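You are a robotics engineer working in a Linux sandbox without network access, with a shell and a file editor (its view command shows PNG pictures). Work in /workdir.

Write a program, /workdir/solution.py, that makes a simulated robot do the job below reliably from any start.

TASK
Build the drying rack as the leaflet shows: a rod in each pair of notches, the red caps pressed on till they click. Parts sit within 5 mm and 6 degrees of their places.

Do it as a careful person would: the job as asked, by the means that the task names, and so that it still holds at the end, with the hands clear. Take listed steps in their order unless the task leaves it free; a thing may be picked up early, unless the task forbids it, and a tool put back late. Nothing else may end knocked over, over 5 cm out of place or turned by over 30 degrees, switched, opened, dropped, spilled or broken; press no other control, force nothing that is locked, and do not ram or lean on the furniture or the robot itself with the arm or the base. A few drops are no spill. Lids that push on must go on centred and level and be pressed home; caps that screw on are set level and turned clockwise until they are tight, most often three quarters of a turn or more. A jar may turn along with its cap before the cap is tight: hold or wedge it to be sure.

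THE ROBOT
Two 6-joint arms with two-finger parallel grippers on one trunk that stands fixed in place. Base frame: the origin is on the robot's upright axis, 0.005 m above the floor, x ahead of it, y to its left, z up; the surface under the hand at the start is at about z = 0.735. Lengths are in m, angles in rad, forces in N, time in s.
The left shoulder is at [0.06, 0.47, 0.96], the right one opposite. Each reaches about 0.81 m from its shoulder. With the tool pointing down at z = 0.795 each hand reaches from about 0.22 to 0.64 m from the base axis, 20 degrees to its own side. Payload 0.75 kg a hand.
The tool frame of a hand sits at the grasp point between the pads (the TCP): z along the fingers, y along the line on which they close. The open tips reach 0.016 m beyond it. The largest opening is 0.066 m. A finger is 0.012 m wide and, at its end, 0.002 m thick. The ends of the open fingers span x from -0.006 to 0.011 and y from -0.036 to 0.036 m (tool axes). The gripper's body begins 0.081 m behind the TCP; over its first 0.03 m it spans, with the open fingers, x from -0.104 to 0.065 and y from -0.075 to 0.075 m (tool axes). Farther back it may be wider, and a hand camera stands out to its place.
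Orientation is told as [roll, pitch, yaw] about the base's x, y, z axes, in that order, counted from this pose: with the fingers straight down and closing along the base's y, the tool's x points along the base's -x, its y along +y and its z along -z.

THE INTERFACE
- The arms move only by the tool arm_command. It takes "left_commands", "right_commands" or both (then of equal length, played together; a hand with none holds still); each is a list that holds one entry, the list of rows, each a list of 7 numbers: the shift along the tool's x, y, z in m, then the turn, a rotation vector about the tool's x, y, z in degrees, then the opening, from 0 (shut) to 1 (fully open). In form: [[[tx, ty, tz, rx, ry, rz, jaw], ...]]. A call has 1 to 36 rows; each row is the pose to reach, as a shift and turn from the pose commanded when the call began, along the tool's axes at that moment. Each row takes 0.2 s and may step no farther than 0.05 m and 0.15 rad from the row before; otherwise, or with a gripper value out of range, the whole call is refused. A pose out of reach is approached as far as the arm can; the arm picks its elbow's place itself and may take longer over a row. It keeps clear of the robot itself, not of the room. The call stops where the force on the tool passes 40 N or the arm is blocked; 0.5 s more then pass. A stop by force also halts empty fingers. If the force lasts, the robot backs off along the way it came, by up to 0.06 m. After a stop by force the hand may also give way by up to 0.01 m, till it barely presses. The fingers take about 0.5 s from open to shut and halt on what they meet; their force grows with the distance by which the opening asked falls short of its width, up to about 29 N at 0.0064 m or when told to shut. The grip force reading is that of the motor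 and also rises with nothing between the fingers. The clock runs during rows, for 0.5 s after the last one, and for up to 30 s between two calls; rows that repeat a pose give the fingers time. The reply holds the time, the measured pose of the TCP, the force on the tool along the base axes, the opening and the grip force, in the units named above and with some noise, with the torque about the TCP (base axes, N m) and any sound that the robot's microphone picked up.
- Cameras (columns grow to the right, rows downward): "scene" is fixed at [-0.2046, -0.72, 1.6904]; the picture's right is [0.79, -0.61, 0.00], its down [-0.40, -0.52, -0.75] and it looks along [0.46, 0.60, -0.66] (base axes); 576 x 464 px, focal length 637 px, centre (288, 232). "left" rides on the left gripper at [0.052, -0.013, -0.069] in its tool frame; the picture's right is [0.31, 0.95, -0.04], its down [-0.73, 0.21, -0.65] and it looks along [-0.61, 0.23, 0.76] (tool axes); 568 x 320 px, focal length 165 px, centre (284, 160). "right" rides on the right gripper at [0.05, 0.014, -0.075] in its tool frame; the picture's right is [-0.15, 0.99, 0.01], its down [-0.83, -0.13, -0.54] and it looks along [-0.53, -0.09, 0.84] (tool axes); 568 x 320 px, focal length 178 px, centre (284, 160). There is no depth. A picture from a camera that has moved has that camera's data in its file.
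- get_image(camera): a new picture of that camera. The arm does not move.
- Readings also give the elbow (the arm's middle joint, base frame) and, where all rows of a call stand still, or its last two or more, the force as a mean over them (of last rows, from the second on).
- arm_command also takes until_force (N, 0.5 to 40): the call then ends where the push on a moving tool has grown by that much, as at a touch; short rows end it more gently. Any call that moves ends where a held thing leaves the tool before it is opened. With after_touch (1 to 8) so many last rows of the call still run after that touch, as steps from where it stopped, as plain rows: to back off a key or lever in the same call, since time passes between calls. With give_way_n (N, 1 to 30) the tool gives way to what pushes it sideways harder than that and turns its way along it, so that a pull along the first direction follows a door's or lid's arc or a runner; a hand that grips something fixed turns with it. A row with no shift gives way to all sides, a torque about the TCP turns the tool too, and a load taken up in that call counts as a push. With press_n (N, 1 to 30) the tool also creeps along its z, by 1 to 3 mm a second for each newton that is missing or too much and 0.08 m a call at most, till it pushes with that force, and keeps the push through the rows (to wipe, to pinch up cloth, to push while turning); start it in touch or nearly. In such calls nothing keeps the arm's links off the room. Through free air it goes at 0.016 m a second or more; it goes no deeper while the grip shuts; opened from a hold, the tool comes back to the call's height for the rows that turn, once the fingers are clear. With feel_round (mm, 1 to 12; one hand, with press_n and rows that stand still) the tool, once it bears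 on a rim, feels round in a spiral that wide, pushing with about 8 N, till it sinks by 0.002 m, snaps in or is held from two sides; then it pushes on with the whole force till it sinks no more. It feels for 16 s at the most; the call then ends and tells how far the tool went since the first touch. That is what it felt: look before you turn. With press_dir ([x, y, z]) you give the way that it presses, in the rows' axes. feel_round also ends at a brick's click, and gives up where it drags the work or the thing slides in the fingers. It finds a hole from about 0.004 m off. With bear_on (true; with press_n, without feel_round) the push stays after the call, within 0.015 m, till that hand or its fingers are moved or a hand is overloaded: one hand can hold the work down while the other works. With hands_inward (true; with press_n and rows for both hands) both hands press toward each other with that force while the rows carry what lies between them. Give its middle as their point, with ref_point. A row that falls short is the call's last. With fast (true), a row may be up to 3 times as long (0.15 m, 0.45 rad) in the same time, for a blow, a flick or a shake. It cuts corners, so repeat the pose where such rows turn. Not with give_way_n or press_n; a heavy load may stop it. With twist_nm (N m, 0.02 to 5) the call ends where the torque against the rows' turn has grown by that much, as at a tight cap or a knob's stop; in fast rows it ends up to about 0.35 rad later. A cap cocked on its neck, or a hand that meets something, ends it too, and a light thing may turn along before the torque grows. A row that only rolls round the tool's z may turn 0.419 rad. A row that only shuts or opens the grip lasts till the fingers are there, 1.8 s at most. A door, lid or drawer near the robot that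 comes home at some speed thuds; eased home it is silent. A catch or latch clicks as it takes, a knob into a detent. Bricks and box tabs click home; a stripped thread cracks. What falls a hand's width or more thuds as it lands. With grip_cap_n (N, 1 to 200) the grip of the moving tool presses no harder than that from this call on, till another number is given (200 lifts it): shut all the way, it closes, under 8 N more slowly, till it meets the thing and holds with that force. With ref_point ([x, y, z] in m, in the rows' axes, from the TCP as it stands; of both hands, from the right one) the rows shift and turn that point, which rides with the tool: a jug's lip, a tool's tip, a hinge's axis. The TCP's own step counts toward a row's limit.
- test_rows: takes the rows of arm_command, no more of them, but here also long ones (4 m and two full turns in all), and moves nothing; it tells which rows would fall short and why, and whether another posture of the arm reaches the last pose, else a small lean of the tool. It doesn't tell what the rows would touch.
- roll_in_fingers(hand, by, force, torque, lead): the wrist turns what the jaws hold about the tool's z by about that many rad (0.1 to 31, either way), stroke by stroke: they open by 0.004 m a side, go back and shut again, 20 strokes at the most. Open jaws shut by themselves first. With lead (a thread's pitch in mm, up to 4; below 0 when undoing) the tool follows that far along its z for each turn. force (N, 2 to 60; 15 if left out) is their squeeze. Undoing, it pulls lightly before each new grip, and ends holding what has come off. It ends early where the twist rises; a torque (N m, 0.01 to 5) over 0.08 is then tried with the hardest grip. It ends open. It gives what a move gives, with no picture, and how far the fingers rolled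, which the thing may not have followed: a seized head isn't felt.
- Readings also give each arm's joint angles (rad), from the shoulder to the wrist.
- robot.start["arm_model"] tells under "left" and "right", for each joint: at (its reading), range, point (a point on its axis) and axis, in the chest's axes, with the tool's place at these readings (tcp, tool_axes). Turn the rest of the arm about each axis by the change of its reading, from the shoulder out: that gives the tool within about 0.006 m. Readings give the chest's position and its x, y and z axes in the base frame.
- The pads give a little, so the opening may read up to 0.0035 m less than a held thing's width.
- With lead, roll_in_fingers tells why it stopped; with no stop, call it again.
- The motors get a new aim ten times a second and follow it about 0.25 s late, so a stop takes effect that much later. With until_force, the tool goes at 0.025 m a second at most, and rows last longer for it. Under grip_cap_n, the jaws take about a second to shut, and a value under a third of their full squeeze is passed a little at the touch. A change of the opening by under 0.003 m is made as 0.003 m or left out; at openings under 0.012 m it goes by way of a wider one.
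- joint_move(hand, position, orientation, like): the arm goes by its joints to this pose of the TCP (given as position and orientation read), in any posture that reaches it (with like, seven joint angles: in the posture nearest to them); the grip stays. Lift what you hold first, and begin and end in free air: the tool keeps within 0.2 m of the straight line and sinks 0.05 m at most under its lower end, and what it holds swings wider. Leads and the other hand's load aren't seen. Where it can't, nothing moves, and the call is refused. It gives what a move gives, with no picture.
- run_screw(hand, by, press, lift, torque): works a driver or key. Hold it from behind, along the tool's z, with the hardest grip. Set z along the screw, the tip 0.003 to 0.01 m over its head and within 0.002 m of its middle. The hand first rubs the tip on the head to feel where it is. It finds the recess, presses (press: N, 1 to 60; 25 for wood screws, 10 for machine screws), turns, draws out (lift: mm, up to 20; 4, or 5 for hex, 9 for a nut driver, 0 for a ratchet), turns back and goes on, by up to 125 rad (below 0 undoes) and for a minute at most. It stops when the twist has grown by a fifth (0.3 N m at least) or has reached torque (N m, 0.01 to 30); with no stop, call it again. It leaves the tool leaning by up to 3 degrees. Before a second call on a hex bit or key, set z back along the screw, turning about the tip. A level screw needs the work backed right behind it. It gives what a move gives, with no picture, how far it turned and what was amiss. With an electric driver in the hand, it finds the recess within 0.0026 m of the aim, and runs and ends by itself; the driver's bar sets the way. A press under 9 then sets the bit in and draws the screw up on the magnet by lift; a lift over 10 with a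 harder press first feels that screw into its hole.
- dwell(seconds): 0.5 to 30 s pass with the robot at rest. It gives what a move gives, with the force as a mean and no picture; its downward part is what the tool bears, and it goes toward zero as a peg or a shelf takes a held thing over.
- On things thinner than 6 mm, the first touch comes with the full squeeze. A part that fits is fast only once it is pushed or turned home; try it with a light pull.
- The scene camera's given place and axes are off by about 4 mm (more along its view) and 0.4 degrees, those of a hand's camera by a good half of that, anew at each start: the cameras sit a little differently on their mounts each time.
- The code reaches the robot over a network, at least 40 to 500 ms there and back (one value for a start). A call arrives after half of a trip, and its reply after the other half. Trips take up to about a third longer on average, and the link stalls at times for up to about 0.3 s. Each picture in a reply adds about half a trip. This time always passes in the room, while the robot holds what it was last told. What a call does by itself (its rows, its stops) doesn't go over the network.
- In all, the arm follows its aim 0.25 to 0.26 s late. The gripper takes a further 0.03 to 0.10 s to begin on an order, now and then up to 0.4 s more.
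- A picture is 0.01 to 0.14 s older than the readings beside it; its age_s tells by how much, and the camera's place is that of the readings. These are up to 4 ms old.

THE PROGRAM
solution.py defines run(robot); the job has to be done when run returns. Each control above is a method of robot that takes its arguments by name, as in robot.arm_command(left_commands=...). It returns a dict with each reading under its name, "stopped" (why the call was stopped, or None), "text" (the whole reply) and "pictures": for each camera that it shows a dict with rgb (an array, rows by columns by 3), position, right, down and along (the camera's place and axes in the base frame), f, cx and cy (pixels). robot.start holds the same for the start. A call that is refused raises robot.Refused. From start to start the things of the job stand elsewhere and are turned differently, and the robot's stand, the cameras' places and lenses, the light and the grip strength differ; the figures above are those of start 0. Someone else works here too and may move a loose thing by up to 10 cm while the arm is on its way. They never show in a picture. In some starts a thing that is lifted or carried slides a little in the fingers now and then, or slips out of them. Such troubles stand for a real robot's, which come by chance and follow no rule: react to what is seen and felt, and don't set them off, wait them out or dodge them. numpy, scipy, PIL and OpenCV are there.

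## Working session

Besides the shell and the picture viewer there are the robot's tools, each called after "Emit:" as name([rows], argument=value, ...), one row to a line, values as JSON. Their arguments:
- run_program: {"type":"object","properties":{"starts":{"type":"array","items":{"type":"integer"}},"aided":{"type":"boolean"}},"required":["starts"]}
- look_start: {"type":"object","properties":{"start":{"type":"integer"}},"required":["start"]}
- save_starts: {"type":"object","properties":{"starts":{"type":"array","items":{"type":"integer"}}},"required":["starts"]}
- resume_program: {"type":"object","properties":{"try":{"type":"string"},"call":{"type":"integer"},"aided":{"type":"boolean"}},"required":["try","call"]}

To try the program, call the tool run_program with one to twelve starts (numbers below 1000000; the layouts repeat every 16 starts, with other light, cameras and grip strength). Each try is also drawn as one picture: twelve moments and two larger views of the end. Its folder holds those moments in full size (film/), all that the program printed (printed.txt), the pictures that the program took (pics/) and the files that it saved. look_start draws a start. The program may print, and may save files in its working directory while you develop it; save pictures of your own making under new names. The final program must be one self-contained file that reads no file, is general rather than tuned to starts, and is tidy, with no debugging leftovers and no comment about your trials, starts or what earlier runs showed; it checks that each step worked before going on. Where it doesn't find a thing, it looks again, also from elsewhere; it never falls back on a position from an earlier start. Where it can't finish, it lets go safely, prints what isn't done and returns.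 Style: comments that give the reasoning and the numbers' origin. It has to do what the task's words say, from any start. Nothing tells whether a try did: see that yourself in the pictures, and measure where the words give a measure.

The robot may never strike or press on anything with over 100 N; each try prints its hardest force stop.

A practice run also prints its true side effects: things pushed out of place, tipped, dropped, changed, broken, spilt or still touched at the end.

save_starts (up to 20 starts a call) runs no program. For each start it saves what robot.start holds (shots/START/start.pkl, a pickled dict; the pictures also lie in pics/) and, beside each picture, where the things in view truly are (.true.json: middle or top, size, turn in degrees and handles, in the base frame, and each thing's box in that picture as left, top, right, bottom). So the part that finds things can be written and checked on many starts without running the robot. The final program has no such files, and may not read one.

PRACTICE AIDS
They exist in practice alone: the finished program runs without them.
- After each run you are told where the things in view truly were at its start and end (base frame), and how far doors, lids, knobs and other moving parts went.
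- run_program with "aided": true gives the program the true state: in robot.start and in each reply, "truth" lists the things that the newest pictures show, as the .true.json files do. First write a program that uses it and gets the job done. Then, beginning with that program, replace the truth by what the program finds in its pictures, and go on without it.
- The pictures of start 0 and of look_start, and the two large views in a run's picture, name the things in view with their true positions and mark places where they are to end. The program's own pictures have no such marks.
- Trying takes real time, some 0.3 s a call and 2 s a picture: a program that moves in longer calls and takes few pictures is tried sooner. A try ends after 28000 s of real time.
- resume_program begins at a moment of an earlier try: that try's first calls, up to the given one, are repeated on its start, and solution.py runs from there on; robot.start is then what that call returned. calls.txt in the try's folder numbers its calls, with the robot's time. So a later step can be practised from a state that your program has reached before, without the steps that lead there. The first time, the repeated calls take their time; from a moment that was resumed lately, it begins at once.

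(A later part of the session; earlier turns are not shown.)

Emit:
run_program(starts=[71,80,83,86,89,91,92,93])

```text
start 71: the program ran to its end; ended at 1688 s after 1129 calls; force stops 0; side effects: none; picture: runs/016_start71/film.png
truly, at the start (base frame, m): drying rack base middle [0.478, -0.004, 0.755], turned -70.0 degrees; wooden rack post middle [0.698, -0.284, 0.752], turned 2.0 degrees; wooden rack post middle [0.662, -0.285, 0.752], turned 2.0 degrees; wooden rack post middle [0.626, -0.286, 0.752], turned 2.0 degrees; wooden rack post middle [0.589, -0.287, 0.752], turned 2.0 degrees; teal notched rail middle [0.432, -0.289, 0.748], turned -179.0 degrees; teal notched rail middle [0.472, -0.287, 0.748], turned -178.0 degrees; wooden drying rod middle [0.393, 0.407, 0.751], turned 102.0 degrees; wooden drying rod middle [0.4, 0.377, 0.751], turned -78.0 degrees; wooden drying rod middle [0.407, 0.347, 0.751], turned -78.0 degrees; wooden drying rod middle [0.413, 0.317, 0.751], turned -78.0 degrees; yellow notched rail middle [0.55, -0.294, 0.748], turned 179.0 degrees; yellow notched rail middle [0.511, -0.286, 0.748], turned -178.0 degrees; wooden drying rod middle [0.42, 0.287, 0.751], turned -78.0 degrees; wooden drying rod middle [0.426, 0.257, 0.751], turned -78.0 degrees; wooden drying rod middle [0.433, 0.228, 0.751], turned -78.0 degrees
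truly, at the end (base frame, m): drying rack base middle [0.478, -0.004, 0.755], turned -70.0 degrees; wooden rack post middle [0.363, 0.08, 0.843], turned 90.0 degrees; wooden rack post middle [0.446, -0.144, 0.843], turned 113.0 degrees; wooden rack post middle [0.51, 0.135, 0.843], turned 86.0 degrees; wooden rack post middle [0.593, -0.089, 0.843], turned 64.0 degrees; teal notched rail middle [0.519, -0.116, 0.846], turned 111.0 degrees; teal notched rail middle [0.437, 0.108, 0.846], turned 110.0 degrees; wooden drying rod middle [0.526, 0.015, 0.854], turned -160.0 degrees; wooden drying rod middle [0.494, 0.002, 0.854], turned -160.0 degrees; wooden drying rod middle [0.462, -0.01, 0.854], turned 20.0 degrees; wooden drying rod middle [0.43, -0.023, 0.854], turned 20.0 degrees; yellow notched rail middle [0.437, 0.108, 0.922], turned 110.0 degrees; yellow notched rail middle [0.52, -0.117, 0.922], turned -70.0 degrees; wooden drying rod middle [0.527, 0.013, 0.931], turned -160.0 degrees; wooden drying rod middle [0.494, 0.002, 0.931], turned -159.0 degrees; wooden drying rod middle [0.462, -0.01, 0.931], turned -160.0 degrees
The rack is built, and all caps have clicked.
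done 20
calls 1129 t 1686.2 wall 2186 cpu 225 pics 349 MB 508

start 80: the program ran to its end; ended at 3576 s after 1629 calls; force stops 0; side effects: none; picture: runs/016_start80/film.png
truly, at the start (base frame, m): drying rack base middle [0.42, 0.141, 0.756], turned -74.0 degrees; wooden rack post middle [0.628, -0.138, 0.754], turned -168.0 degrees; wooden rack post middle [0.593, -0.145, 0.754], turned -168.0 degrees; wooden rack post middle [0.558, -0.152, 0.754], turned -168.0 degrees; wooden rack post middle [0.523, -0.159, 0.754], turned -168.0 degrees; teal notched rail middle [0.483, -0.164, 0.75], turned -168.0 degrees; teal notched rail middle [0.406, -0.186, 0.75], turned -169.0 degrees; wooden drying rod middle [0.306, 0.532, 0.753], turned 105.0 degrees; wooden drying rod middle [0.314, 0.503, 0.753], turned -75.0 degrees; wooden drying rod middle [0.321, 0.474, 0.753], turned -75.0 degrees; wooden drying rod middle [0.329, 0.445, 0.753], turned -75.0 degrees; yellow notched rail middle [0.37, -0.188, 0.75], turned -168.0 degrees; yellow notched rail middle [0.445, -0.172, 0.75], turned -168.0 degrees; wooden drying rod middle [0.337, 0.416, 0.753], turned -75.0 degrees; wooden drying rod middle [0.345, 0.387, 0.753], turned -75.0 degrees; wooden drying rod middle [0.352, 0.358, 0.753], turned -75.0 degrees
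truly, at the end (base frame, m): drying rack base middle [0.42, 0.141, 0.756], turned -74.0 degrees; wooden rack post middle [0.313, 0.232, 0.843], turned 18.0 degrees; wooden rack post middle [0.379, 0.009, 0.843], turned 135.0 degrees; wooden rack post middle [0.461, 0.275, 0.843], turned -159.0 degrees; wooden rack post middle [0.457, 0.14, 0.839], turned 106.0 degrees; teal notched rail middle [0.386, 0.253, 0.846], turned 106.0 degrees; teal notched rail middle [0.418, 0.076, 0.857], turned 150.0 degrees; wooden drying rod middle [0.402, 0.187, 0.865], turned 17.0 degrees; wooden drying rod middle [0.425, 0.191, 0.859], turned -161.0 degrees; wooden drying rod middle [0.395, 0.171, 0.863], turned -163.0 degrees; wooden drying rod middle [0.37, 0.156, 0.866], turned -148.0 degrees; yellow notched rail middle [0.515, 0.086, 0.762], turned 158.0 degrees; yellow notched rail middle [0.387, 0.254, 0.921], turned 106.0 degrees; wooden drying rod middle [0.337, 0.417, 0.753], turned -75.0 degrees; wooden drying rod middle [0.345, 0.388, 0.753], turned -75.0 degrees; wooden drying rod middle [0.352, 0.359, 0.753], turned -75.0 degrees
Setback: test of laying down
Setback: test of laying down
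Setback: test of laying down
Setback: test of laying down
Setback: test of laying down
Setback: the yellow rail isn't where it should be
Setback: a teal rail had to be searched for
Setback: a post had to be searched for
Setback: a post had to be searched for
Setback: a post had to be searched for
Setback: a post had to be searched for
Setback: a post had to be searched for
Setback: a post had to be searched for
Setback: a post had to be searched for
Setback: a post had to be searched for
Not done: 1 of the 4 posts.
Not done: 1 of the 2 teal rails.
Not done: 8 of the 8 rods.
Not done: 1 of the 2 yellow rails.
Not done: 2 of the 4 caps.
done 7
calls 1629 t 3575.6 wall 4558 cpu 820 pics 527 MB 523

start 83: the program ran to its end; ended at 1666 s after 1138 calls; force stops 0; side effects: none; picture: runs/016_start83/film.png
truly, at the start (base frame, m): drying rack base middle [0.481, -0.098, 0.772], turned -97.0 degrees; wooden rack post middle [0.631, -0.426, 0.769], turned 174.0 degrees; wooden rack post middle [0.591, -0.422, 0.769], turned 174.0 degrees; wooden rack post middle [0.551, -0.417, 0.769], turned 174.0 degrees; wooden rack post middle [0.511, -0.413, 0.769], turned 174.0 degrees; teal notched rail middle [0.467, -0.405, 0.765], turned 174.0 degrees; teal notched rail middle [0.424, -0.4, 0.765], turned -6.0 degrees; wooden drying rod middle [0.536, 0.343, 0.768], turned 86.0 degrees; wooden drying rod middle [0.534, 0.309, 0.768], turned -94.0 degrees; wooden drying rod middle [0.532, 0.275, 0.768], turned -94.0 degrees; wooden drying rod middle [0.529, 0.241, 0.768], turned -94.0 degrees; yellow notched rail middle [0.337, -0.403, 0.765], turned 178.0 degrees; yellow notched rail middle [0.38, -0.404, 0.765], turned -4.0 degrees; wooden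 drying rod middle [0.527, 0.208, 0.768], turned -94.0 degrees; wooden drying rod middle [0.525, 0.174, 0.768], turned -94.0 degrees; wooden drying rod middle [0.522, 0.14, 0.768], turned -94.0 degrees
truly, at the end (base frame, m): drying rack base middle [0.481, -0.098, 0.772], turned -97.0 degrees; wooden rack post middle [0.379, -0.218, 0.87], turned -54.0 degrees; wooden rack post middle [0.412, 0.044, 0.87], turned 95.0 degrees; wooden rack post middle [0.552, -0.24, 0.87], turned -38.0 degrees; wooden rack post middle [0.584, 0.023, 0.87], turned 7.0 degrees; teal notched rail middle [0.466, -0.229, 0.873], turned -97.0 degrees; teal notched rail middle [0.498, 0.033, 0.873], turned -97.0 degrees; wooden drying rod middle [0.539, -0.106, 0.882], turned -7.0 degrees; wooden drying rod middle [0.501, -0.101, 0.882], turned 173.0 degrees; wooden drying rod middle [0.463, -0.095, 0.882], turned 173.0 degrees; wooden drying rod middle [0.426, -0.091, 0.882], turned 173.0 degrees; yellow notched rail middle [0.497, 0.034, 0.958], turned 83.0 degrees; yellow notched rail middle [0.466, -0.229, 0.958], turned -97.0 degrees; wooden drying rod middle [0.538, -0.103, 0.967], turned 173.0 degrees; wooden drying rod middle [0.501, -0.099, 0.967], turned 173.0 degrees; wooden drying rod middle [0.462, -0.096, 0.967], turned -7.0 degrees
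The rack is built, and all caps have clicked.
done 20
calls 1138 t 1665.1 wall 2158 cpu 212 pics 344 MB 509

start 86: the program ran to its end; ended at 1334 s after 822 calls; force stops 1, the hardest at 43 N; side effects: none; picture: runs/016_start86/film.png
truly, at the start (base frame, m): drying rack base middle [0.505, -0.047, 0.769], turned -105.0 degrees; wooden rack post middle [0.568, -0.392, 0.766], turned 166.0 degrees; wooden rack post middle [0.533, -0.383, 0.766], turned 166.0 degrees; wooden rack post middle [0.498, -0.374, 0.766], turned 166.0 degrees; wooden rack post middle [0.464, -0.365, 0.766], turned 166.0 degrees; teal notched rail middle [0.426, -0.352, 0.762], turned 166.0 degrees; teal notched rail middle [0.356, -0.333, 0.762], turned 166.0 degrees; wooden drying rod middle [0.576, 0.363, 0.765], turned 82.0 degrees; wooden drying rod middle [0.572, 0.333, 0.765], turned -98.0 degrees; wooden drying rod middle [0.567, 0.303, 0.765], turned -98.0 degrees; wooden drying rod middle [0.563, 0.273, 0.765], turned -98.0 degrees; yellow notched rail middle [0.314, -0.323, 0.762], turned 169.0 degrees; yellow notched rail middle [0.388, -0.343, 0.762], turned 166.0 degrees; wooden drying rod middle [0.558, 0.244, 0.765], turned -98.0 degrees; wooden drying rod middle [0.554, 0.214, 0.765], turned -98.0 degrees; wooden drying rod middle [0.55, 0.184, 0.765], turned -98.0 degrees
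truly, at the end (base frame, m): drying rack base middle [0.505, -0.047, 0.769], turned -105.0 degrees; wooden rack post middle [0.401, -0.141, 0.855], turned 108.0 degrees; wooden rack post middle [0.461, 0.089, 0.855], turned 77.0 degrees; wooden rack post middle [0.55, -0.18, 0.855], turned 66.0 degrees; wooden rack post middle [0.61, 0.05, 0.855], turned 48.0 degrees; teal notched rail middle [0.475, -0.16, 0.858], turned 75.0 degrees; teal notched rail middle [0.535, 0.07, 0.858], turned 75.0 degrees; wooden drying rod middle [0.554, -0.058, 0.867], turned -15.0 degrees; wooden drying rod middle [0.522, -0.049, 0.867], turned 165.0 degrees; wooden drying rod middle [0.489, -0.04, 0.867], turned 165.0 degrees; wooden drying rod middle [0.456, -0.032, 0.867], turned 165.0 degrees; yellow notched rail middle [0.536, 0.072, 0.933], turned 75.0 degrees; yellow notched rail middle [0.476, -0.16, 0.933], turned -105.0 degrees; wooden drying rod middle [0.558, 0.244, 0.765], turned -98.0 degrees; wooden drying rod middle [0.554, 0.214, 0.765], turned -98.0 degrees; wooden drying rod middle [0.55, 0.184, 0.765], turned -98.0 degrees
Setback: the right arm stopped: stopped in row 3 (right hand): the force on the tool passed its limit at 43 N (the readings are from after the stop); the commanded pose is now the measured one
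Setback: the cap isn't home
Setback: no way to bring the cap to its place
Setback: no way to bring the cap to its place
Setback: no way to bring the cap to its place
Setback: no way to bring the cap to its place
Setback: no way to bring the cap to its place
Setback: no way to bring the cap to its place
Setback: no way to bring the cap to its place
Setback: no way to bring the cap to its place
Setback: no way to bring the cap to its place
Setback: no way to bring the cap to its place
Setback: no way to bring the cap to its place
Not done: 4 of the 4 caps.
Not done: 4 of the 8 rods.
done 12
calls 822 t 1250.4 wall 1699 cpu 235 pics 264 MB 519

start 89: the program ran to its end; ended at 1846 s after 1216 calls; force stops 0; side effects: none; picture: runs/016_start89/film.png
truly, at the start (base frame, m): drying rack base middle [0.49, 0.055, 0.755], turned -79.0 degrees; wooden rack post middle [0.632, -0.288, 0.752], turned 164.0 degrees; wooden rack post middle [0.597, -0.279, 0.752], turned 164.0 degrees; wooden rack post middle [0.562, -0.269, 0.752], turned 164.0 degrees; wooden rack post middle [0.526, -0.259, 0.752], turned 164.0 degrees; teal notched rail middle [0.45, -0.235, 0.748], turned -16.0 degrees; teal notched rail middle [0.412, -0.224, 0.748], turned 164.0 degrees; wooden drying rod middle [0.468, 0.459, 0.751], turned 91.0 degrees; wooden drying rod middle [0.468, 0.429, 0.751], turned -89.0 degrees; wooden drying rod middle [0.469, 0.398, 0.751], turned -89.0 degrees; wooden drying rod middle [0.469, 0.367, 0.751], turned -89.0 degrees; yellow notched rail middle [0.488, -0.245, 0.748], turned -16.0 degrees; yellow notched rail middle [0.38, -0.205, 0.748], turned 163.0 degrees; wooden drying rod middle [0.47, 0.337, 0.751], turned -89.0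 degrees; wooden drying rod middle [0.47, 0.306, 0.751], turned -89.0 degrees; wooden drying rod middle [0.471, 0.275, 0.751], turned -89.0 degrees
truly, at the end (base frame, m): drying rack base middle [0.49, 0.056, 0.755], turned -79.0 degrees; wooden rack post middle [0.39, 0.158, 0.843], turned 32.0 degrees; wooden rack post middle [0.436, -0.077, 0.843], turned 112.0 degrees; wooden rack post middle [0.545, 0.188, 0.843], turned -142.0 degrees; wooden rack post middle [0.59, -0.047, 0.843], turned 65.0 degrees; teal notched rail middle [0.468, 0.173, 0.846], turned -79.0 degrees; teal notched rail middle [0.514, -0.063, 0.846], turned -79.0 degrees; wooden drying rod middle [0.542, 0.065, 0.855], turned 11.0 degrees; wooden drying rod middle [0.508, 0.058, 0.855], turned -169.0 degrees; wooden drying rod middle [0.474, 0.05, 0.855], turned -169.0 degrees; wooden drying rod middle [0.44, 0.044, 0.855], turned -169.0 degrees; yellow notched rail middle [0.468, 0.173, 0.923], turned -79.0 degrees; yellow notched rail middle [0.513, -0.062, 0.923], turned 101.0 degrees; wooden drying rod middle [0.541, 0.065, 0.931], turned -169.0 degrees; wooden drying rod middle [0.507, 0.059, 0.931], turned -169.0 degrees; wooden drying rod middle [0.474, 0.051, 0.931], turned 11.0 degrees
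Setback: the cap isn't where it was seen
Setback: a cap had to be searched for
The rack is built, and all caps have clicked.
done 20
calls 1216 t 1844.5 wall 2373 cpu 260 pics 380 MB 518

start 91: the program ran to its end; ended at 2187 s after 1308 calls; force stops 0; side effects: none; picture: runs/016_start91/film.png
truly, at the start (base frame, m): drying rack base middle [0.46, 0.0, 0.77], turned -75.0 degrees; wooden rack post middle [0.624, -0.241, 0.768], turned -157.0 degrees; wooden rack post middle [0.591, -0.256, 0.768], turned -157.0 degrees; wooden rack post middle [0.559, -0.27, 0.768], turned -157.0 degrees; wooden rack post middle [0.526, -0.284, 0.768], turned -157.0 degrees; teal notched rail middle [0.381, -0.343, 0.764], turned -157.0 degrees; teal notched rail middle [0.452, -0.312, 0.764], turned 23.0 degrees; wooden drying rod middle [0.363, 0.415, 0.767], turned -84.0 degrees; wooden drying rod middle [0.366, 0.385, 0.767], turned -84.0 degrees; wooden drying rod middle [0.369, 0.355, 0.767], turned -84.0 degrees; wooden drying rod middle [0.372, 0.325, 0.767], turned -84.0 degrees; yellow notched rail middle [0.488, -0.297, 0.764], turned -157.0 degrees; yellow notched rail middle [0.42, -0.334, 0.764], turned 26.0 degrees; wooden drying rod middle [0.376, 0.295, 0.767], turned -84.0 degrees; wooden drying rod middle [0.379, 0.265, 0.767], turned -84.0 degrees; wooden drying rod middle [0.382, 0.235, 0.767], turned -84.0 degrees
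truly, at the end (base frame, m): drying rack base middle [0.46, 0.0, 0.77], turned -75.0 degrees; wooden rack post middle [0.355, 0.093, 0.857], turned 27.0 degrees; wooden rack post middle [0.416, -0.134, 0.857], turned 93.0 degrees; wooden rack post middle [0.504, 0.133, 0.857], turned 66.0 degrees; teal notched rail middle [0.49, -0.114, 0.86], turned 105.0 degrees; teal notched rail middle [0.43, 0.113, 0.86], turned 105.0 degrees; wooden drying rod middle [0.509, 0.012, 0.869], turned 15.0 degrees; wooden drying rod middle [0.477, 0.002, 0.869], turned 15.0 degrees; wooden drying rod middle [0.444, -0.006, 0.869], turned -165.0 degrees; wooden drying rod middle [0.411, -0.014, 0.869], turned -165.0 degrees; yellow notched rail middle [0.43, 0.114, 0.936], turned 105.0 degrees; yellow notched rail middle [0.49, -0.114, 0.936], turned -75.0 degrees; wooden drying rod middle [0.509, 0.015, 0.944], turned -165.0 degrees; wooden drying rod middle [0.477, 0.004, 0.944], turned -165.0 degrees; wooden drying rod middle [0.444, -0.005, 0.944], turned -165.0 degrees; wooden drying rod middle [0.411, -0.012, 0.944], turned 15.0 degrees
Setback: the cap isn't where it was seen
Setback: a cap had to be searched for
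The rack is built, and all caps have clicked.
done 20
calls 1308 t 2184.9 wall 2817 cpu 283 pics 404 MB 521

start 92: the program ran to its end; ended at 1730 s after 1271 calls; force stops 0; side effects: none; picture: runs/016_start92/film.png
truly, at the start (base frame, m): drying rack base middle [0.524, 0.003, 0.765], turned -98.0 degrees; wooden rack post middle [0.649, -0.287, 0.762], turned 177.0 degrees; wooden rack post middle [0.611, -0.285, 0.762], turned 177.0 degrees; wooden rack post middle [0.574, -0.283, 0.762], turned 177.0 degrees; wooden rack post middle [0.536, -0.281, 0.762], turned 177.0 degrees; teal notched rail middle [0.494, -0.276, 0.758], turned 177.0 degrees; teal notched rail middle [0.453, -0.274, 0.758], turned 0.0 degrees; wooden drying rod middle [0.56, 0.441, 0.761], turned 86.0 degrees; wooden drying rod middle [0.558, 0.409, 0.761], turned -94.0 degrees; wooden drying rod middle [0.556, 0.377, 0.761], turned -94.0 degrees; wooden drying rod middle [0.553, 0.346, 0.761], turned -94.0 degrees; yellow notched rail middle [0.371, -0.269, 0.758], turned -5.0 degrees; yellow notched rail middle [0.412, -0.272, 0.758], turned 177.0 degrees; wooden drying rod middle [0.551, 0.314, 0.761], turned -94.0 degrees; wooden drying rod middle [0.549, 0.282, 0.761], turned -94.0 degrees; wooden drying rod middle [0.546, 0.25, 0.761], turned -94.0 degrees
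truly, at the end (base frame, m): drying rack base middle [0.524, 0.004, 0.765], turned -98.0 degrees; wooden rack post middle [0.426, -0.108, 0.857], turned 99.0 degrees; wooden rack post middle [0.461, 0.138, 0.857], turned 60.0 degrees; wooden rack post middle [0.587, -0.131, 0.857], turned 68.0 degrees; wooden rack post middle [0.623, 0.115, 0.857], turned -175.0 degrees; teal notched rail middle [0.507, -0.12, 0.86], turned 82.0 degrees; teal notched rail middle [0.542, 0.127, 0.86], turned -98.0 degrees; wooden drying rod middle [0.578, -0.004, 0.869], turned -8.0 degrees; wooden drying rod middle [0.543, 0.001, 0.869], turned -8.0 degrees; wooden drying rod middle [0.506, 0.005, 0.869], turned 172.0 degrees; wooden drying rod middle [0.471, 0.01, 0.869], turned 172.0 degrees; yellow notched rail middle [0.542, 0.126, 0.94], turned -98.0 degrees; yellow notched rail middle [0.507, -0.119, 0.94], turned 82.0 degrees; wooden drying rod middle [0.578, -0.004, 0.949], turned 172.0 degrees; wooden drying rod middle [0.543, 0.002, 0.949], turned 172.0 degrees; wooden drying rod middle [0.507, 0.007, 0.949], turned 172.0 degrees
The rack is built, and all caps have clicked.
done 20
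calls 1271 t 1729.3 wall 2269 cpu 220 pics 380 MB 550

start 93: the program ran to its end; ended at 2027 s after 1495 calls; force stops 0; side effects: none; picture: runs/016_start93/film.png
truly, at the start (base frame, m): drying rack base middle [0.566, 0.029, 0.769], turned -71.0 degrees; wooden rack post middle [0.733, -0.234, 0.767], turned -171.0 degrees; wooden rack post middle [0.697, -0.24, 0.767], turned -171.0 degrees; wooden rack post middle [0.66, -0.246, 0.767], turned -171.0 degrees; wooden rack post middle [0.623, -0.253, 0.767], turned -171.0 degrees; teal notched rail middle [0.541, -0.274, 0.763], turned 6.0 degrees; teal notched rail middle [0.5, -0.261, 0.763], turned -173.0 degrees; wooden drying rod middle [0.442, 0.447, 0.766], turned -71.0 degrees; wooden drying rod middle [0.453, 0.418, 0.766], turned -71.0 degrees; wooden drying rod middle [0.463, 0.388, 0.766], turned -71.0 degrees; wooden drying rod middle [0.473, 0.359, 0.766], turned -71.0 degrees; yellow notched rail middle [0.463, -0.276, 0.763], turned -171.0 degrees; yellow notched rail middle [0.582, -0.256, 0.763], turned 9.0 degrees; wooden drying rod middle [0.484, 0.329, 0.766], turned -71.0 degrees; wooden drying rod middle [0.494, 0.299, 0.766], turned -71.0 degrees; wooden drying rod middle [0.504, 0.27, 0.766], turned -71.0 degrees
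truly, at the end (base frame, m): drying rack base middle [0.566, 0.029, 0.769], turned -71.0 degrees; wooden rack post middle [0.451, 0.119, 0.86], turned 15.0 degrees; wooden rack post middle [0.529, -0.113, 0.86], turned -57.0 degrees; wooden rack post middle [0.602, 0.171, 0.86], turned 93.0 degrees; wooden rack post middle [0.681, -0.061, 0.86], turned -15.0 degrees; teal notched rail middle [0.527, 0.145, 0.863], turned -71.0 degrees; teal notched rail middle [0.605, -0.087, 0.863], turned 109.0 degrees; wooden drying rod middle [0.616, 0.046, 0.872], turned 19.0 degrees; wooden drying rod middle [0.583, 0.035, 0.872], turned -162.0 degrees; wooden drying rod middle [0.55, 0.023, 0.872], turned -161.0 degrees; wooden drying rod middle [0.516, 0.012, 0.872], turned 19.0 degrees; yellow notched rail middle [0.605, -0.086, 0.941], turned -71.0 degrees; yellow notched rail middle [0.526, 0.145, 0.941], turned -71.0 degrees; wooden drying rod middle [0.615, 0.047, 0.95], turned -161.0 degrees; wooden drying rod middle [0.582, 0.034, 0.95], turned -161.0 degrees; wooden drying rod middle [0.548, 0.024, 0.95], turned 19.0 degrees
Setback: test of laying down
Setback: test of laying down
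Setback: test of laying down
Setback: test of laying down
Setback: test of laying down
Setback: the fingers don't get round the cap
The rack is built, and all caps have clicked.
done 20
calls 1495 t 2025.5 wall 2624 cpu 250 pics 411 MB 510
```

```bash
cd /workdir && grep -nE "SEAT|SETBACK|TEXT|PRESS|FORGET" runs/016_start80/log.txt | sed -n 24,48p | cut -c1-170; echo; ./lg 16 86 690 790 | cut -c1-190
```

```text
1068:[ 956  1590]  PRESS left at[ 2 -1 27] z[ 0.4 -0.2 -0.9] x[-0.8  0.5 -0.4]
1079:[ 968  1611] TEXT arm_command left joints allow a turn about the tool's z of: [3.316, -2.793] | heard: snap
1083:[ 971  1615] SEAT 14 cap [45.6 27.9 92.4] base [415.8 143.4 734.1] 106.5 scale 0.9390
1161:[1045  1739]  PRESS left at[ 0  0 25] z[-0.  0. -1.] x[-1.  -0.3  0. ]
1172:[1057  1763] TEXT arm_command left joints allow a turn about the tool's z of: [3.665, -2.269] | heard: snap
1176:[1060  1767] SEAT 13 cap [37.5 1.0 92.3] base [414.8 143.8 734.0] 106.7 scale 0.9390
1209:[1089  1822]  PRESS left at[ 2 -2 27] z[ 0.2 -0.2 -1. ] x[-0.7  0.7 -0.3]
1220:[1101  1845] TEXT arm_command left joints allow a turn about the tool's z of: [3.142, -2.793] | heard: snap
1224:[1104  1850] SEAT 15 cap [30.9 23.7 92.3] base [416.4 143.7 734.0] 106.6 scale 0.9391
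1248:[1127  1904] SETBACK in measure the yellow rail isn't where it should be
1260:[1136  1928]  FORGET teal2
1267:[1142  1940]  FORGET yell4
1274:[1148  1950]  FORGET cap5
1294:[1154  1974] SEAT 4 teal rail [44.9 3.2 83.4] base [415.7 143.7 734.0] 106.6 scale 0.9391
1342:[1189  2089] TEXT arm_command left joints allow a turn about the tool's z of: [4.014, -2.094] | heard: pop, thud
1347:[1190  2089] SETBACK in fill a teal rail had to be searched for
1358:[1198  2108]  FORGET post20
1365:[1204  2118]  FORGET rod10
1372:[1210  2132]  FORGET rod11
1404:[1219  2187] SEAT 0 post [52.3 5.4 75.0] base [415.7 144.2 733.8] 106.7 scale 0.9390
1453:[1256  2318] SETBACK in fill a post had to be searched for
1492:[1270  2385] SEAT 0 post [52.3 5.2 75.0] base [415.9 143.0 733.9] 106.6 scale 0.9389
1544:[1306  2520] SETBACK in fill a post had to be searched for
1582:[1328  2585] SEAT 0 post [52.3 5.2 75.0] base [415.9 142.8 733.9] 106.6 scale 0.9389
1636:[1366  2704] SETBACK in fill a post had to be searched for

690 step r z201.5 off [-1.1 .1 -.9 0 .1 .1] push .3 F [2.6 3.2 1.0] o20.0
691 step r z201.5 off [-1.1 -.1 -3.0 -.2 .2 .2] push .3 F [1.8 .9 4.5] o20.0
692 step r z201.4 off [-1.6 -.3 -2.9 -.2 .5 .2] push 2.1 F [1.7 .5 10.2] o20.0
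693 step r z201.2 off [-1.9 -.5 -2.8 -.3 .6 0] push 3.0 F [1.1 1.1 12.1] o20.0
694 step r z201.4 off [.1 .4 -.2 .1 .1 0] push 0 F [-.3 -.3 1.8] o20.0
695 see v219 left  base0 .86/357(.4,.1) post18 .62/105(.3,.3) post20 .74/159(.2,.5) yell3 .70/494(.1,.6)
696 see v220 right  base0 .84/515(.7,.1) yell3 .85/532(.2,.1)
696 measured yell3 h [0 .3] aside 1.3 turn .4 sd [.4 1.0 .6 .8 1.0 .7]
697 step r z201.5 off [-.1 -.4 -.1 -.1 -.1 0] push 0 F [1.1 1.4 1.6] o20.0
699 step r z223.9 off [-.1 0 -.3 .1 -.1 .2] push 0 F [.2 1.0 -1.8] o29.9
700 step r z255.2 off [-.8 .3 -.7 .1 -.2 .1] push 0 F [.2 -.2 -1.6] o29.9
701 see v221 left  base0 .84/339(.3,.1) post18 .55/107(.5,.1) post20 .71/155(.4,.1) yell3 .72/587(.9,.1)
702 see v222 right  base0 .83/504(.3,.1) yell3 .79/746(.8,.2)
703 see v223 scene  base0 .67/363(.1,0)
703 measured yell3 h [0 -.1] aside .6 turn .2 sd [.4 1.0 .5 .8 1.0 .7] 
703 recheck 10 yellow rail [53.6 6.8 92.1] base [505.3 -44.7 744.9] -105.0 scale .9380
704 see v224 left  base0 .86/339(.1,0) post19 .62/272(.4,.2) yell4 .86/462(1.1,.3)
705 see v225 right  base0 .82/519(.2,0) post17 .77/179(.6,.2) yell4 .81/591(.4,.2)
706 see v226 scene  base0 .66/363(.2,0) post17 .38/42(.2,0) yell4 .66/282(.3,.1)
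706 measured yell4 h [-.2 -.4] aside 1.0 turn .4 sd [.4 .3 .4 .5 .6 .5] 
706 recheck 11 yellow rail [47.6 -15.8 92.1] base [505.2 -44.8 744.9] -104.9 scale .9380
707 see v227 left  base0 .86/338(0,0) post18 .55/106(.1,0) post20 .72/154(.1,.1) yell3 .71/590(.4,.1)
708 see v228 right  base0 .82/516(0,0) yell3 .79/746(.4,.1)
709 see v229 scene  base0 .66/363(0,0)
709 measured yell3 h [.1 -.1] aside .7 turn .3 sd [.3 1.0 .5 .7 1.0 .7] 
709 SEAT 13 cap [61.1 4.8 93.4] base [505.2 -44.8 744.9] -104.9 scale .9380
710 travel l stand_aside [40.2 55.6 102.2] q [.3 0 1.7 -.1 1.5 .2] off 1.0
710 TAKE right cap6 at[ 0  0 11] z[ .1  .2 -1. ] x[-.5 -.8 -.3] toolz [-.1 .2 -1.0]
712 travel r take [29.3 -46.1 82.4] q [-.1 .1 2.4 .3 .8 -2.3] off 2.8
713 see v230 right  cap6 .87/206(.9,.2)
715 step r z48.5 off [3.3 .3 -.7 .1 -.5 .1]  F [-.1 -.2 .7] o33.8
716 step r z47.3 off [1.9 -.6 .5 -.3 -.3 -.1]  F [-1.5 .1 0] o33.8
717 step r z50.1 off [-1.6 .3 -2.3 .3 .5 -.1]  F [.7 -.6 -1.1] o33.8
718 step r z47.6 off [.5 -.1 .2 -.1 -.2 -.1]  F [.4 .5 .4] o33.8
719 see v231 right  cap6 .84/230(.3,.3)
720 TEXT arm_command  stops so far: 1, the hardest at 43 N | stopped in row 3 (right hand): the force on the tool passed its limit at 43 N (the readings are from after th
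720 SETBACK in step the right arm stopped: stopped in row 3 (right hand): the force on the tool passed its limit at 43 N (the readings are from after the stop); the comma
721 step r z33.8 off [.6 -.1 -2.1 0 -.1 -.3] push 0 F [-.1 -.5 -2.6] o33.8
722 step r z61.1 off [-1.8 .1 -5.3 .1 .9 -.7] push 0 F [-.7 .3 -2.8] o33.8
723 step r z91.8 off [-1.6 -.4 -5.2 0 1.0 -.6] push 0 F [0 -.5 -1.3] o33.8
723 STOCK
725 travel r stand_aside [27.0 -58.2 103.5] q [-.5 -.4 2.1 0 1.5 -2.3] off 1.5
726 see v232 scene  base0 .67/659(.4,0)
726 see v232 scene  teal1 .41/197(.7,0) teal2 .21/163(.7,0) yell3 .69/449(.9,.1) yell4 .68/443(.7,.1) cap5 .81/65(.5,.1) cap6 .72/66(.5,0) cap7 .71/64(.5,0) cap8 .74/63(.
726 SEEK 3 missing []
726 SEAT 13 cap [61.0 4.8 93.4] base [504.8 -45.1 744.8] -104.9 scale .9379
726 TAKE right cap6 at[ 0  0 15] z[-. -. -1.] x[-1.   .3  . ] toolz [0 0 -1.0]
728 travel r take [28.7 -44.5 82.9] q [.1 -.1 2.5 0 .7 -.5] off 1.8
729 see v233 right  cap6 .83/201(.3,.3)
731 step r z51.5 off [1.8 .1 1.1 .1 -.4 0]  F [-.2 -.2 2.0] o33.8
732 step r z53.4 off [.4 -.1 -.8 0 .1 -.1]  F [.5 -.5 -2.1] o33.8
733 see v234 right  cap6 .78/239(.3,.1)
734 step r z29.8 off [.7 .6 .1 .1 -.3 .2]  F [-1.5 -.8 13.9] o33.7
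735 took o19.4 grip 31.6
736 step r z55.3 off [-.6 -.3 -.5 -.2 .1 .1]  F [-.1 .2 -2.6] o19.4
737 step r z89.9 off [.4 .2 0 0 0 .1]  F [-.1 .2 -1.7] o19.4
737 FIT right cap6
738 travel r fit [44.4 -15.0 99.5] q [.7 .5 1.1 0 1.6 1.6] off 1.9
739 see v235 scene  base0 .68/598(.3,.1) yell3 .51/163(.2,.3)
740 see v236 right  base0 .89/523(.1,.1) yell3 .80/642(.5,.4) cap6 .80/137(1.2,.4)
740 measured cap6 h [28.5] aside .5 turn .4 sd [.5 .6 .9]
741 step r z225.2 off [-.1 .3 .6 0 .1 -.2]  F [.6 -.9 1.2] o19.4
742 see v237 right  base0 .92/569(.1,0) yell3 .70/617(.1,.1) cap6 .70/152(.2,.2)
742 measured cap6 h [4.2] aside .4 turn .4 sd [.3 .4 .7]
743 step r z221.0 off [-.2 0 .8 0 .1 -.3] push 0 F [.3 -.2 1.0] o19.4
744 step r z221.1 off [-1.1 -.8 -3.1 -.2 .4 0] push 0 F [1.0 1.3 7.6] o19.4
745 step r z220.8 off [-.6 -.4 -2.7 -.3 .4 .1] push 1.5 F [-1.0 -1.3 9.5] o19.4
746 step r z220.7 off [-.2 -.1 -2.9 -.1 .2 .1] push 2.5 F [-1.3 -.5 10.1] o19.4
747 step r z220.8 off [.4 .3 -.1 .2 -.1 0] push 0 F [-.8 -.8 1.3] o19.4
748 see v238 right  base0 .91/566(.3,0) yell3 .74/600(1.0,.1) cap6 .70/145(.4,.2)
748 measured cap6 h [.6] aside .5 turn .2 sd [.3 .4 .7]
749 step r z221.0 off [-1.0 -.4 -.2 0 .3 0] push 0 F [1.6 1.2 1.0] o19.4
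751 step r z243.2 off [.4 .3 .8 .2 -.2 0] push 0 F [-.2 -.1 -.5] o33.5
752 step r z273.7 off [-.2 .1 2.3 .2 -.2 0] push 0 F [-3.9 -2.5 -2.3] o33.5
752 TAKE right cap6 at[ 0  0 13] z[ .9 -.2 -.4] x[-.4  .1 -.9] toolz [.9 -.2 -.4]
754 travel r take [38.7 -13.5 98.3] q [1.2 .3 1.8 -1.2 1.2 2.2] off 1.2
755 see v239 right  cap6 .79/141(1.6,.5)
757 step r z224.0 off [-.1 -.4 1.1 .2 .3 0]  F [-1.4 -1.5 -.2] o34.0
758 see v240 right  cap6 .73/150(.4,.1)
759 step r z215.1 off [.9 .7 -.3 .3 0 .1]  F [-.9 -2.4 .6] o34.0
760 step r z214.5 off [-.1 -.8 .3 0 -.1 -.2]  F [.3 .4 -.2] o34.0
761 took o19.6 grip 32.2
762 step r z240.0 off [.4 .2 -.4 .1 -.2 -.1]  F [.1 -1.1 -2.7] o19.6
763 step r z274.3 off [-.5 .1 .2 -.1 .1 .1]  F [.4 -.6 -1.9] o19.6
763 FIT right cap6
764 travel r fit [60.4 4.4 99.4] q [.8 .9 .7 -.6 .5 .8] off 3.0
765 see v241 scene  base0 .66/428(.3,.1) yell4 .59/182(.5,.1)
766 see v242 right  yell4 .88/96(.3,.1) post17 .73/88(.2,.4) cap6 .73/111(1.9,.1)
767 travel l vantage [61.1 14.1 97.8] q [-.3 .6 1.3 -1.5 .8 .2] off 2.7
768 see v243 left  base0 .66/546(1.7,.1) yell4 .77/382(1.7,.1) post17 .57/198(2.5,.7) cap6 .95/56(3.8,.4)
768 measured cap6 h [44.3] aside 1.3 turn .2 sd [.8 .6 .4]
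769 step r z227.4 off [-.4 1.1 -4.0 -.2 .3 .2]  F [-.8 -.3 1.1] o19.6
770 step r z224.0 off [0 .3 -.6 .2 .1 -.2]  F [-3.0 -4.5 .9] o19.6
771 see v244 left  base0 .67/543(.4,0) yell4 .76/388(.4,.1) post17 .51/191(.6,.1) cap6 .85/51(.8,.3)
772 see v245 right  yell4 .66/619(.5,.3) post17 .61/99(1.5,.4) cap6 .68/83(.4,.4)
772 measured cap6 h [17.3] aside .9 turn .7 sd [.4 .3 .3]
773 step r z225.0 off [.5 -1.4 -1.6 -.4 .2 -.1]  F [-.6 .1 -.5] o19.6
774 step r z223.8 off [1.1 -.6 -.4 -.1 -.1 -.2]  F [-1.1 -1.0 .1] o19.6
775 step r z223.5 off [.9 -.1 -.1 .1 -.2 -.2]  F [-3.3 -3.3 .9] o19.6
776 step r z225.2 off [-.3 -.5 -1.8 0 -.1 0]  F [-3.1 -3.9 -.2] o19.6
777 step r z221.4 off [-.2 0 -.9 -.2 -.1 .1] push 0 F [2.1 1.3 -.8] o19.6
778 step r z215.5 off [.6 0 2.9 -.2 .1 0] push 0 F [.6 1.2 .3] o19.6
779 step r z215.4 off [.6 -.2 -2.9 -.3 .1 -.1] push 0 F [-.4 -2.3 .3] o19.6
780 step r z211.3 off [.6 -.1 1.1 0 -.1 0] push 1.5 F [-.7 -.1 1.1] o19.6
781 step r z210.9 off [.2 .1 .4 0 -.2 0] push 0 F [-1.6 -1.4 0] o19.6
782 see v246 left  base0 .68/547(.2,0) yell4 .78/314(.2,0) post17 .80/133(.4,.1) cap6 .86/50(.6,.5)
783 see v247 right  yell4 .70/738(.5,.3) post17 .76/115(.8,.3) cap6 .61/61(.4,.4)
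783 measured cap6 h [3.7] aside .5 turn .4 sd [.4 .3 .5]
784 step r z210.8 off [.2 -.5 -.5 -.1 .1 -.1] push 0 F [.4 0 -.7] o19.6
786 step r z218.3 off [-1.2 -1.1 2.5 -.2 0 0] push 0 F [3.4 4.5 -.7] o33.7
787 step r z232.9 off [-.5 -.4 2.4 -.1 .2 0] push 0 F [1.2 2.2 -1.2] o33.7
787 PRESS left
788 travel r stand_aside [40.8 -55.6 102.1] q [-.2 0 1.7 0 1.4 1.2] off 1.8
789 travel l press [60.5 5.3 101.0] q [-.6 .7 .9 -.3 .8 .2] off 1.9
790 see v248 left  cap6 .88/264(1.0,.2)
```

```bash
cd /workdir && export OMP_NUM_THREADS=1; ./lg 16 86 790 812 | cut -c1-170 | head -42; echo; ./lg 16 80 1089 1150 | cut -c1-230; ./lg 16 80 1183 1190 | cut -c1-150
```

```text
790 see v248 left  cap6 .88/264(1.0,.2)
792 step l z231.8 off [-1.7 -.1 -.9 .4 .1 .3]  F [.9 .4 1.2] o0.0
793 step l z230.8 off [-.6 .5 0 -.1 .1 .3]  F [3.9 -2.3 .6] o0.0
794 see v249 left  cap6 .78/199(.4,.2)
795 step l z228.9 off [-.8 .3 -.2 .1 .3 -.2] push 0 F [.9 -.7 1.6] o0.0
796 step l z227.3 off [.1 .3 -.9 0 .2 -.1] push 1.0 F [.9 -.5 1.1] o0.0
797 step l z226.5 off [-1.0 -.2 -1.7 .4 0 -.1] push 2.0 F [-1.8 1.5 5.1] o0.0
798 step l z226.4 off [-1.1 0 -2.4 .3 .3 -.2] push 4.0 F [1.6 -.5 6.8] o0.0
799 step l z226.3 off [-.4 .6 -2.4 .1 .3 .1] push 8.0 F [.4 -.6 10.6] o0.0
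800 step l z226.1 off [-.2 .8 -2.3 .2 .2 -.1] push 13.0 F [-.6 .1 15.6] o0.0
801 step l z205.5 off [6.3 4.5 18.1 -1.2 -1.6 .5] push 17.0 F [1.0 -1.9 12.8] o0.0
802 step l z205.9 off [.5 1.3 -.4 .1 0 .1] push 0 F [-.4 -1.0 1.4] o0.0
803 step l z235.4 off [-.9 .8 5.5 -.2 -.4 0] push 0 F [.9 -.8 -.7] o0.0
805 see v250 left  yell4 .25/419(.1,0) cap6 .88/215(7.5,2.2)
806 see v251 scene  base0 .68/653(.3,0) yell4 .60/197(5.1,1.1)
806 measured cap6 h [.7] aside 7.1 turn 2.3 sd [.8 .7 .8] 
808 travel l vantage [61.1 9.4 100.4] q [-.4 .8 .7 -.9 1.2 -2.8] off 2.4
809 see v252 left  base0 .70/488(.9,.2) yell4 .82/945(2.0,1.6) post17 .86/29(.9,.2) cap6 .87/184(.8,1.4)
809 measured cap6 h [.3] aside 5.8 turn 2.1 sd [.5 .8 1.0] 
809 SETBACK in fill the cap isn't home
809 STOCK
810 travel l stand_aside [49.1 70.5 98.6] q [.5 .5 1.1 -.1 1.6 -2.5] off 5.7
811 see v253 scene  base0 .68/657(.5,0)
811 see v253 scene  teal1 .38/217(1.4,.2) teal2 .21/161(.5,.2) yell3 .72/450(.5,.2) yell4 .63/420(1.2,.2) cap5 .77/65(4.4,.7) cap6 .66/70(1.0,.3) cap7 .79/64(4.6,.3) cap8
811 SEEK 3 missing []
811 SEAT 13 cap [61.0 4.8 93.4] base [504.5 -45.2 744.7] -104.7 scale .9379
811 SETBACK in fill no way to bring the cap to its place
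811 STOCK
812 see v254 scene  base0 .68/657(.9,.2)
812 see v254 scene  teal1 .38/218(1.3,.2) teal2 .21/163(.5,.2) yell3 .72/451(.5,.2) yell4 .62/420(1.2,.2) cap5 .75/65(.2,.5) cap6 .65/70(1.3,.2) cap7 .79/64(.1,.2) cap8 .
812 SEEK 3 missing []
812 SEAT 13 cap [61.0 4.8 93.4] base [504.6 -45.1 744.6] -104.7 scale .9379
812 SETBACK in fill no way to bring the cap to its place
812 STOCK

1089 step r z261.6 off [.6 .8 -.3 .2 -.1 .1] push 0 F [-.6 -.3 -1.2] o33.3
1089 PRESS left
1090 travel r stand_aside [6.9 -36.9 98.3] q [1.5 -.9 2.5 0 1.5 1.1] off 3.7
1091 travel l press [37.5 1.0 100.1] q [-1.0 .5 1.0 .1 1.3 -.2] off 1.9
1092 see v297 left  base0 .39/233(.3,0) cap8 .80/176(.5,.2)
1094 step l z233.2 off [.5 -.7 -.8 -.2 .1 .2]  F [-.6 -.3 .8] o0.0
1095 see v298 left  base0 .58/476(.7,.1) cap8 .82/171(.3,.2)
1096 step l z230.9 off [-.3 .3 .3 .1 .2 -.2] push 0 F [.3 -.3 1.0] o0.0
1097 step l z228.1 off [.5 .9 .3 .5 .2 .3] push 1.0 F [1.0 -.5 8.2] o0.0
1098 step l z228.1 off [.4 .8 -2.5 .5 .2 .3] push 2.0 F [-.4 .9 6.9] o0.0
1099 step l z228.2 off [-1.0 .2 -2.7 .3 .5 -.1] push 4.0 F [-.3 1.2 7.1] o0.0
1100 step l z227.9 off [-.7 -.1 -2.1 .1 .3 -.1] push 8.0 F [-1.5 2.0 12.9] o0.0
1101 TEXT arm_command  heard: snap
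1101 step l z226.7 off [.3 .7 -1.3 .4 .1 -.1] push 13.0 F [-.3 -.6 19.8] o0.0
1102 step l z227.2 off [-.6 -.8 -.5 -.2 0 0] push 0 F [-.2 -.7 3.1] o0.0
1103 step l z261.3 off [-.1 -.2 .9 -.2 -.1 .1] push 0 F [-1.3 1.4 -.9] o0.0
1104 SEAT 15 cap [30.9 23.7 92.3] base [416.4 143.7 734.0] 106.6 scale .9391
1105 travel l stand_aside [55.7 47.1 98.7] q [0 .5 1.1 0 1.5 -.2] off 2.7
1105 TAKE right cap7 at[ 0  0 12] z[-.  -.5 -.8] x[ .   .8 -.5] toolz [.5 -.3 -.8]
1107 travel r take [58.7 -24.0 80.6] q [.6 .8 1.3 -.7 .9 1.5] off 5.2
1108 see v299 right  cap7 .92/173(2.5,.6)
1110 step r z43.3 off [2.0 2.3 2.2 .2 -.2 .4]  F [-2.3 -2.4 .4] o33.9
1111 step r z44.9 off [.4 1.3 .6 .1 0 .1]  F [-3.0 -1.0 -.1] o33.9
1112 step r z45.1 off [.3 1.0 .4 .2 -.1 0]  F [-1.6 -.1 -.9] o33.9
1113 see v300 right  cap7 .93/197(.5,.2)
1114 step r z27.1 off [1.2 .1 -.7 0 0 -.3]  F [-4.1 -1.8 1.0] o33.9
1115 step r z26.6 off [-.6 0 -.2 -.1 .2 .2]  F [-3.4 -1.8 1.7] o33.9
1116 took o19.2 grip 33.3
1117 step r z51.2 off [.3 -.3 .7 0 -.1 .1]  F [4.1 2.3 -2.0] o19.2
1118 step r z88.3 off [-.3 -1.3 -1.4 -.3 .2 -.2]  F [0 -.4 -2.3] o19.2
1118 FIT right cap7
1119 travel r fit [41.5 2.1 98.2] q [1.1 .6 1.0 -.5 1.2 .9] off .8
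1120 see v301 scene  base0 .59/303(.5,0) yell4 .24/146(.5,0)
1121 see v302 right  base0 .47/196(.7,.1) yell4 .28/630(.5,.1) cap7 .71/118(.5,.6)
1122 travel l vantage [45.1 10.5 97.3] q [-.4 .6 1.4 -1.3 1.3 .9] off 1.6
1123 see v303 left  base0 .72/318(.7,.1) yell4 .17/553(.3,.1) cap7 .83/38(1.1,.5)
1124 travel l vantage [49.0 10.1 101.4] q [-.4 .9 .9 -1.4 1.7 -1.8] off 2.5
1125 see v304 left  base0 .64/110(.9,.1) yell4 .22/312(.6,.1) cap7 .70/47(.5,.1)
1126 travel l vantage [46.5 11.2 99.1] q [-.4 .8 .9 -1.0 1.7 -2.4] off 1.8
1127 see v305 left  base0 .48/520(.8,.2) yell4 .12/914(.5,.2) cap7 .77/64(.7,.2)
1127 SETBACK in measure the yellow rail isn't where it should be
1127 STOCK
1128 travel l stand_aside [55.7 47.1 98.7] q [0 .5 1.1 0 1.5 -2.4] off .8
1129 travel r stand_aside [42.5 -80.9 98.4] q [-.8 .5 1.1 0 1.5 .9] off 1.7
1130 see v306 scene  base0 .65/811(.1,.1)
1130 see v306 scene  teal1 .57/336(.4,0) teal2 .18/265(.4,0) yell3 .67/456(.4,0) yell4 .18/455(.4,0) cap5 .00/80(.4,0) cap6 .83/74(1.0,0) cap8 .71/82(.9,.1) rod9 .42/284(
1131 travel l vantage [45.1 10.0 91.4] q [-.7 .4 1.5 -.2 .8 -2.5] off 11.3
1132 see v307 left  base0 .50/593(.2,.1) teal2 .15/645(.1,.1)
1133 travel l vantage [42.8 11.3 92.3] q [-.7 .5 1.4 -.3 1.1 -1.8] off 1.1
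1134 see v308 left  base0 .39/290(0,0) teal2 .25/953(0,0)
1135 travel l vantage [44.8 10.3 99.1] q [-.7 .5 1.1 -.3 1.3 -1.1] off 2.8
1136 see v309 left  base0 .65/554(.3,.1) teal2 .30/647(.2,.1)
1136 FORGET teal2
1137 travel l vantage [44.4 12.8 97.2] q [-.5 .6 1.1 -.7 1.5 -1.7] off 1.8
1138 see v310 left  base0 .57/697(.8,.2) yell4 .10/1145(.7,.2)
1139 travel l vantage [44.4 4.0 100.2] q [-1.0 .6 .9 .3 1.4 -2.1] off 2.8
1140 see v311 left  base0 .72/703(.1,.1) yell4 .12/1079(.1,.1)
1141 travel l vantage [45.8 6.8 99.2] q [-.8 .5 1.0 .1 1.2 -2.2] off 1.2
1142 see v312 left  base0 .63/309(.3,0) yell4 .16/891(.1,0)
1142 FORGET yell4
1143 travel l vantage [51.5 8.7 100.3] q [-.5 .7 .7 -.6 1.4 -2.8] off 1.5
1144 see v313 left  base0 .60/293(.6,.1) cap5 .00/159(.3,.1)
1145 travel l vantage [46.4 9.0 99.3] q [-.5 .4 1.6 -1.0 .8 -2.3] off 1.9
1146 see v314 left  base0 .65/482(.3,.1) cap5 .00/187(.1,.1)
1147 travel l vantage [53.8 8.0 103.5] q [-.6 .7 .8 -.4 1.3 -2.5] off 1.8
1148 see v315 left  base0 .79/649(.2,0) cap5 .00/114(.1,0)
1148 FORGET cap5
1148 find v306 teal rail  left [] 1.8s
1148 find v306 yellow rail  left [1.0 1.0 1.0] 3.0s
1148 find v306 cap  left [1.1 1.0 1.2] .6s
1149 travel l vantage [56.7 20.6 83.2] q [-.5 .9 .9 -.1 1.3 -.7] off 3.3
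1150 see v316 left  base0 .71/807(1.1,.3) post18 .63/129(1.0,.5)
1150 find v316 teal rail  left [1.1] .4s
1150 find v316 yellow rail  left [] 1.6s
1150 find v316 cap  left [] .0s
1183 travel l vantage [26.2 5.0 90.6] q [-1.3 .7 1.2 .4 1.6 .7] off 2.9
1184 see v332 left  base0 .66/762(1.1,.5) cap8 .87/248(2.3,.8) rod9 .64/366(6.9,2.8) rod10 .23/361(1.1,.6) rod11 .16/340(1.2,.6) rod12 .57/342(1.4,.6)
1184 find v332 teal rail  left [] 1.6s
1185 travel l vantage [49.0 10.9 92.0] q [-.6 .7 1.1 -.3 1.2 0] off 4.0
1186 see v333 left  base0 .70/572(.4,.2) rod9 .21/272(.5,.2) rod10 .36/374(.6,.2) rod11 .69/406(.7,.2) rod12 .09/197(.5,.2) post19 .13/33(.2,.2) post2
1186 find v333 teal rail  left [.8 .6] 1.9s
1187 travel l vantage [54.3 18.7 90.6] q [-.5 .9 .6 -.4 1.6 -1.0] off 33.8
1188 see v334 left  base0 .14/746(0,0) teal1 .04/894(0,0) yell3 .09/533(0,0) cap6 .00/266(0,0) rod9 .34/364(0,0) rod10 .26/488(0,0) rod11 .23/612(0,0)
1188 find v334 teal rail  left [] .9s
1189 TEXT arm_command  heard: pop, thud
1189 travel l vantage [40.8 13.1 91.5] q [-.7 .4 1.4 -.1 1.1 -1.0] off 23.3
1190 see v335 left  base0 .66/884(1.1,.3) teal1 .75/749(1.7,1.3) yell3 .62/418(1.4,.3) rod9 .73/743(13.4,4.2) rod10 .15/616(1.3,.3) rod11 .28/324(1.3,
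1190 find v335 teal rail  left [.9] 1.3s
1190 SEEK 16 missing ['teal rail', 'yellow rail', 'cap']
1190 SETBACK in fill a teal rail had to be searched for
1190 STOCK
```

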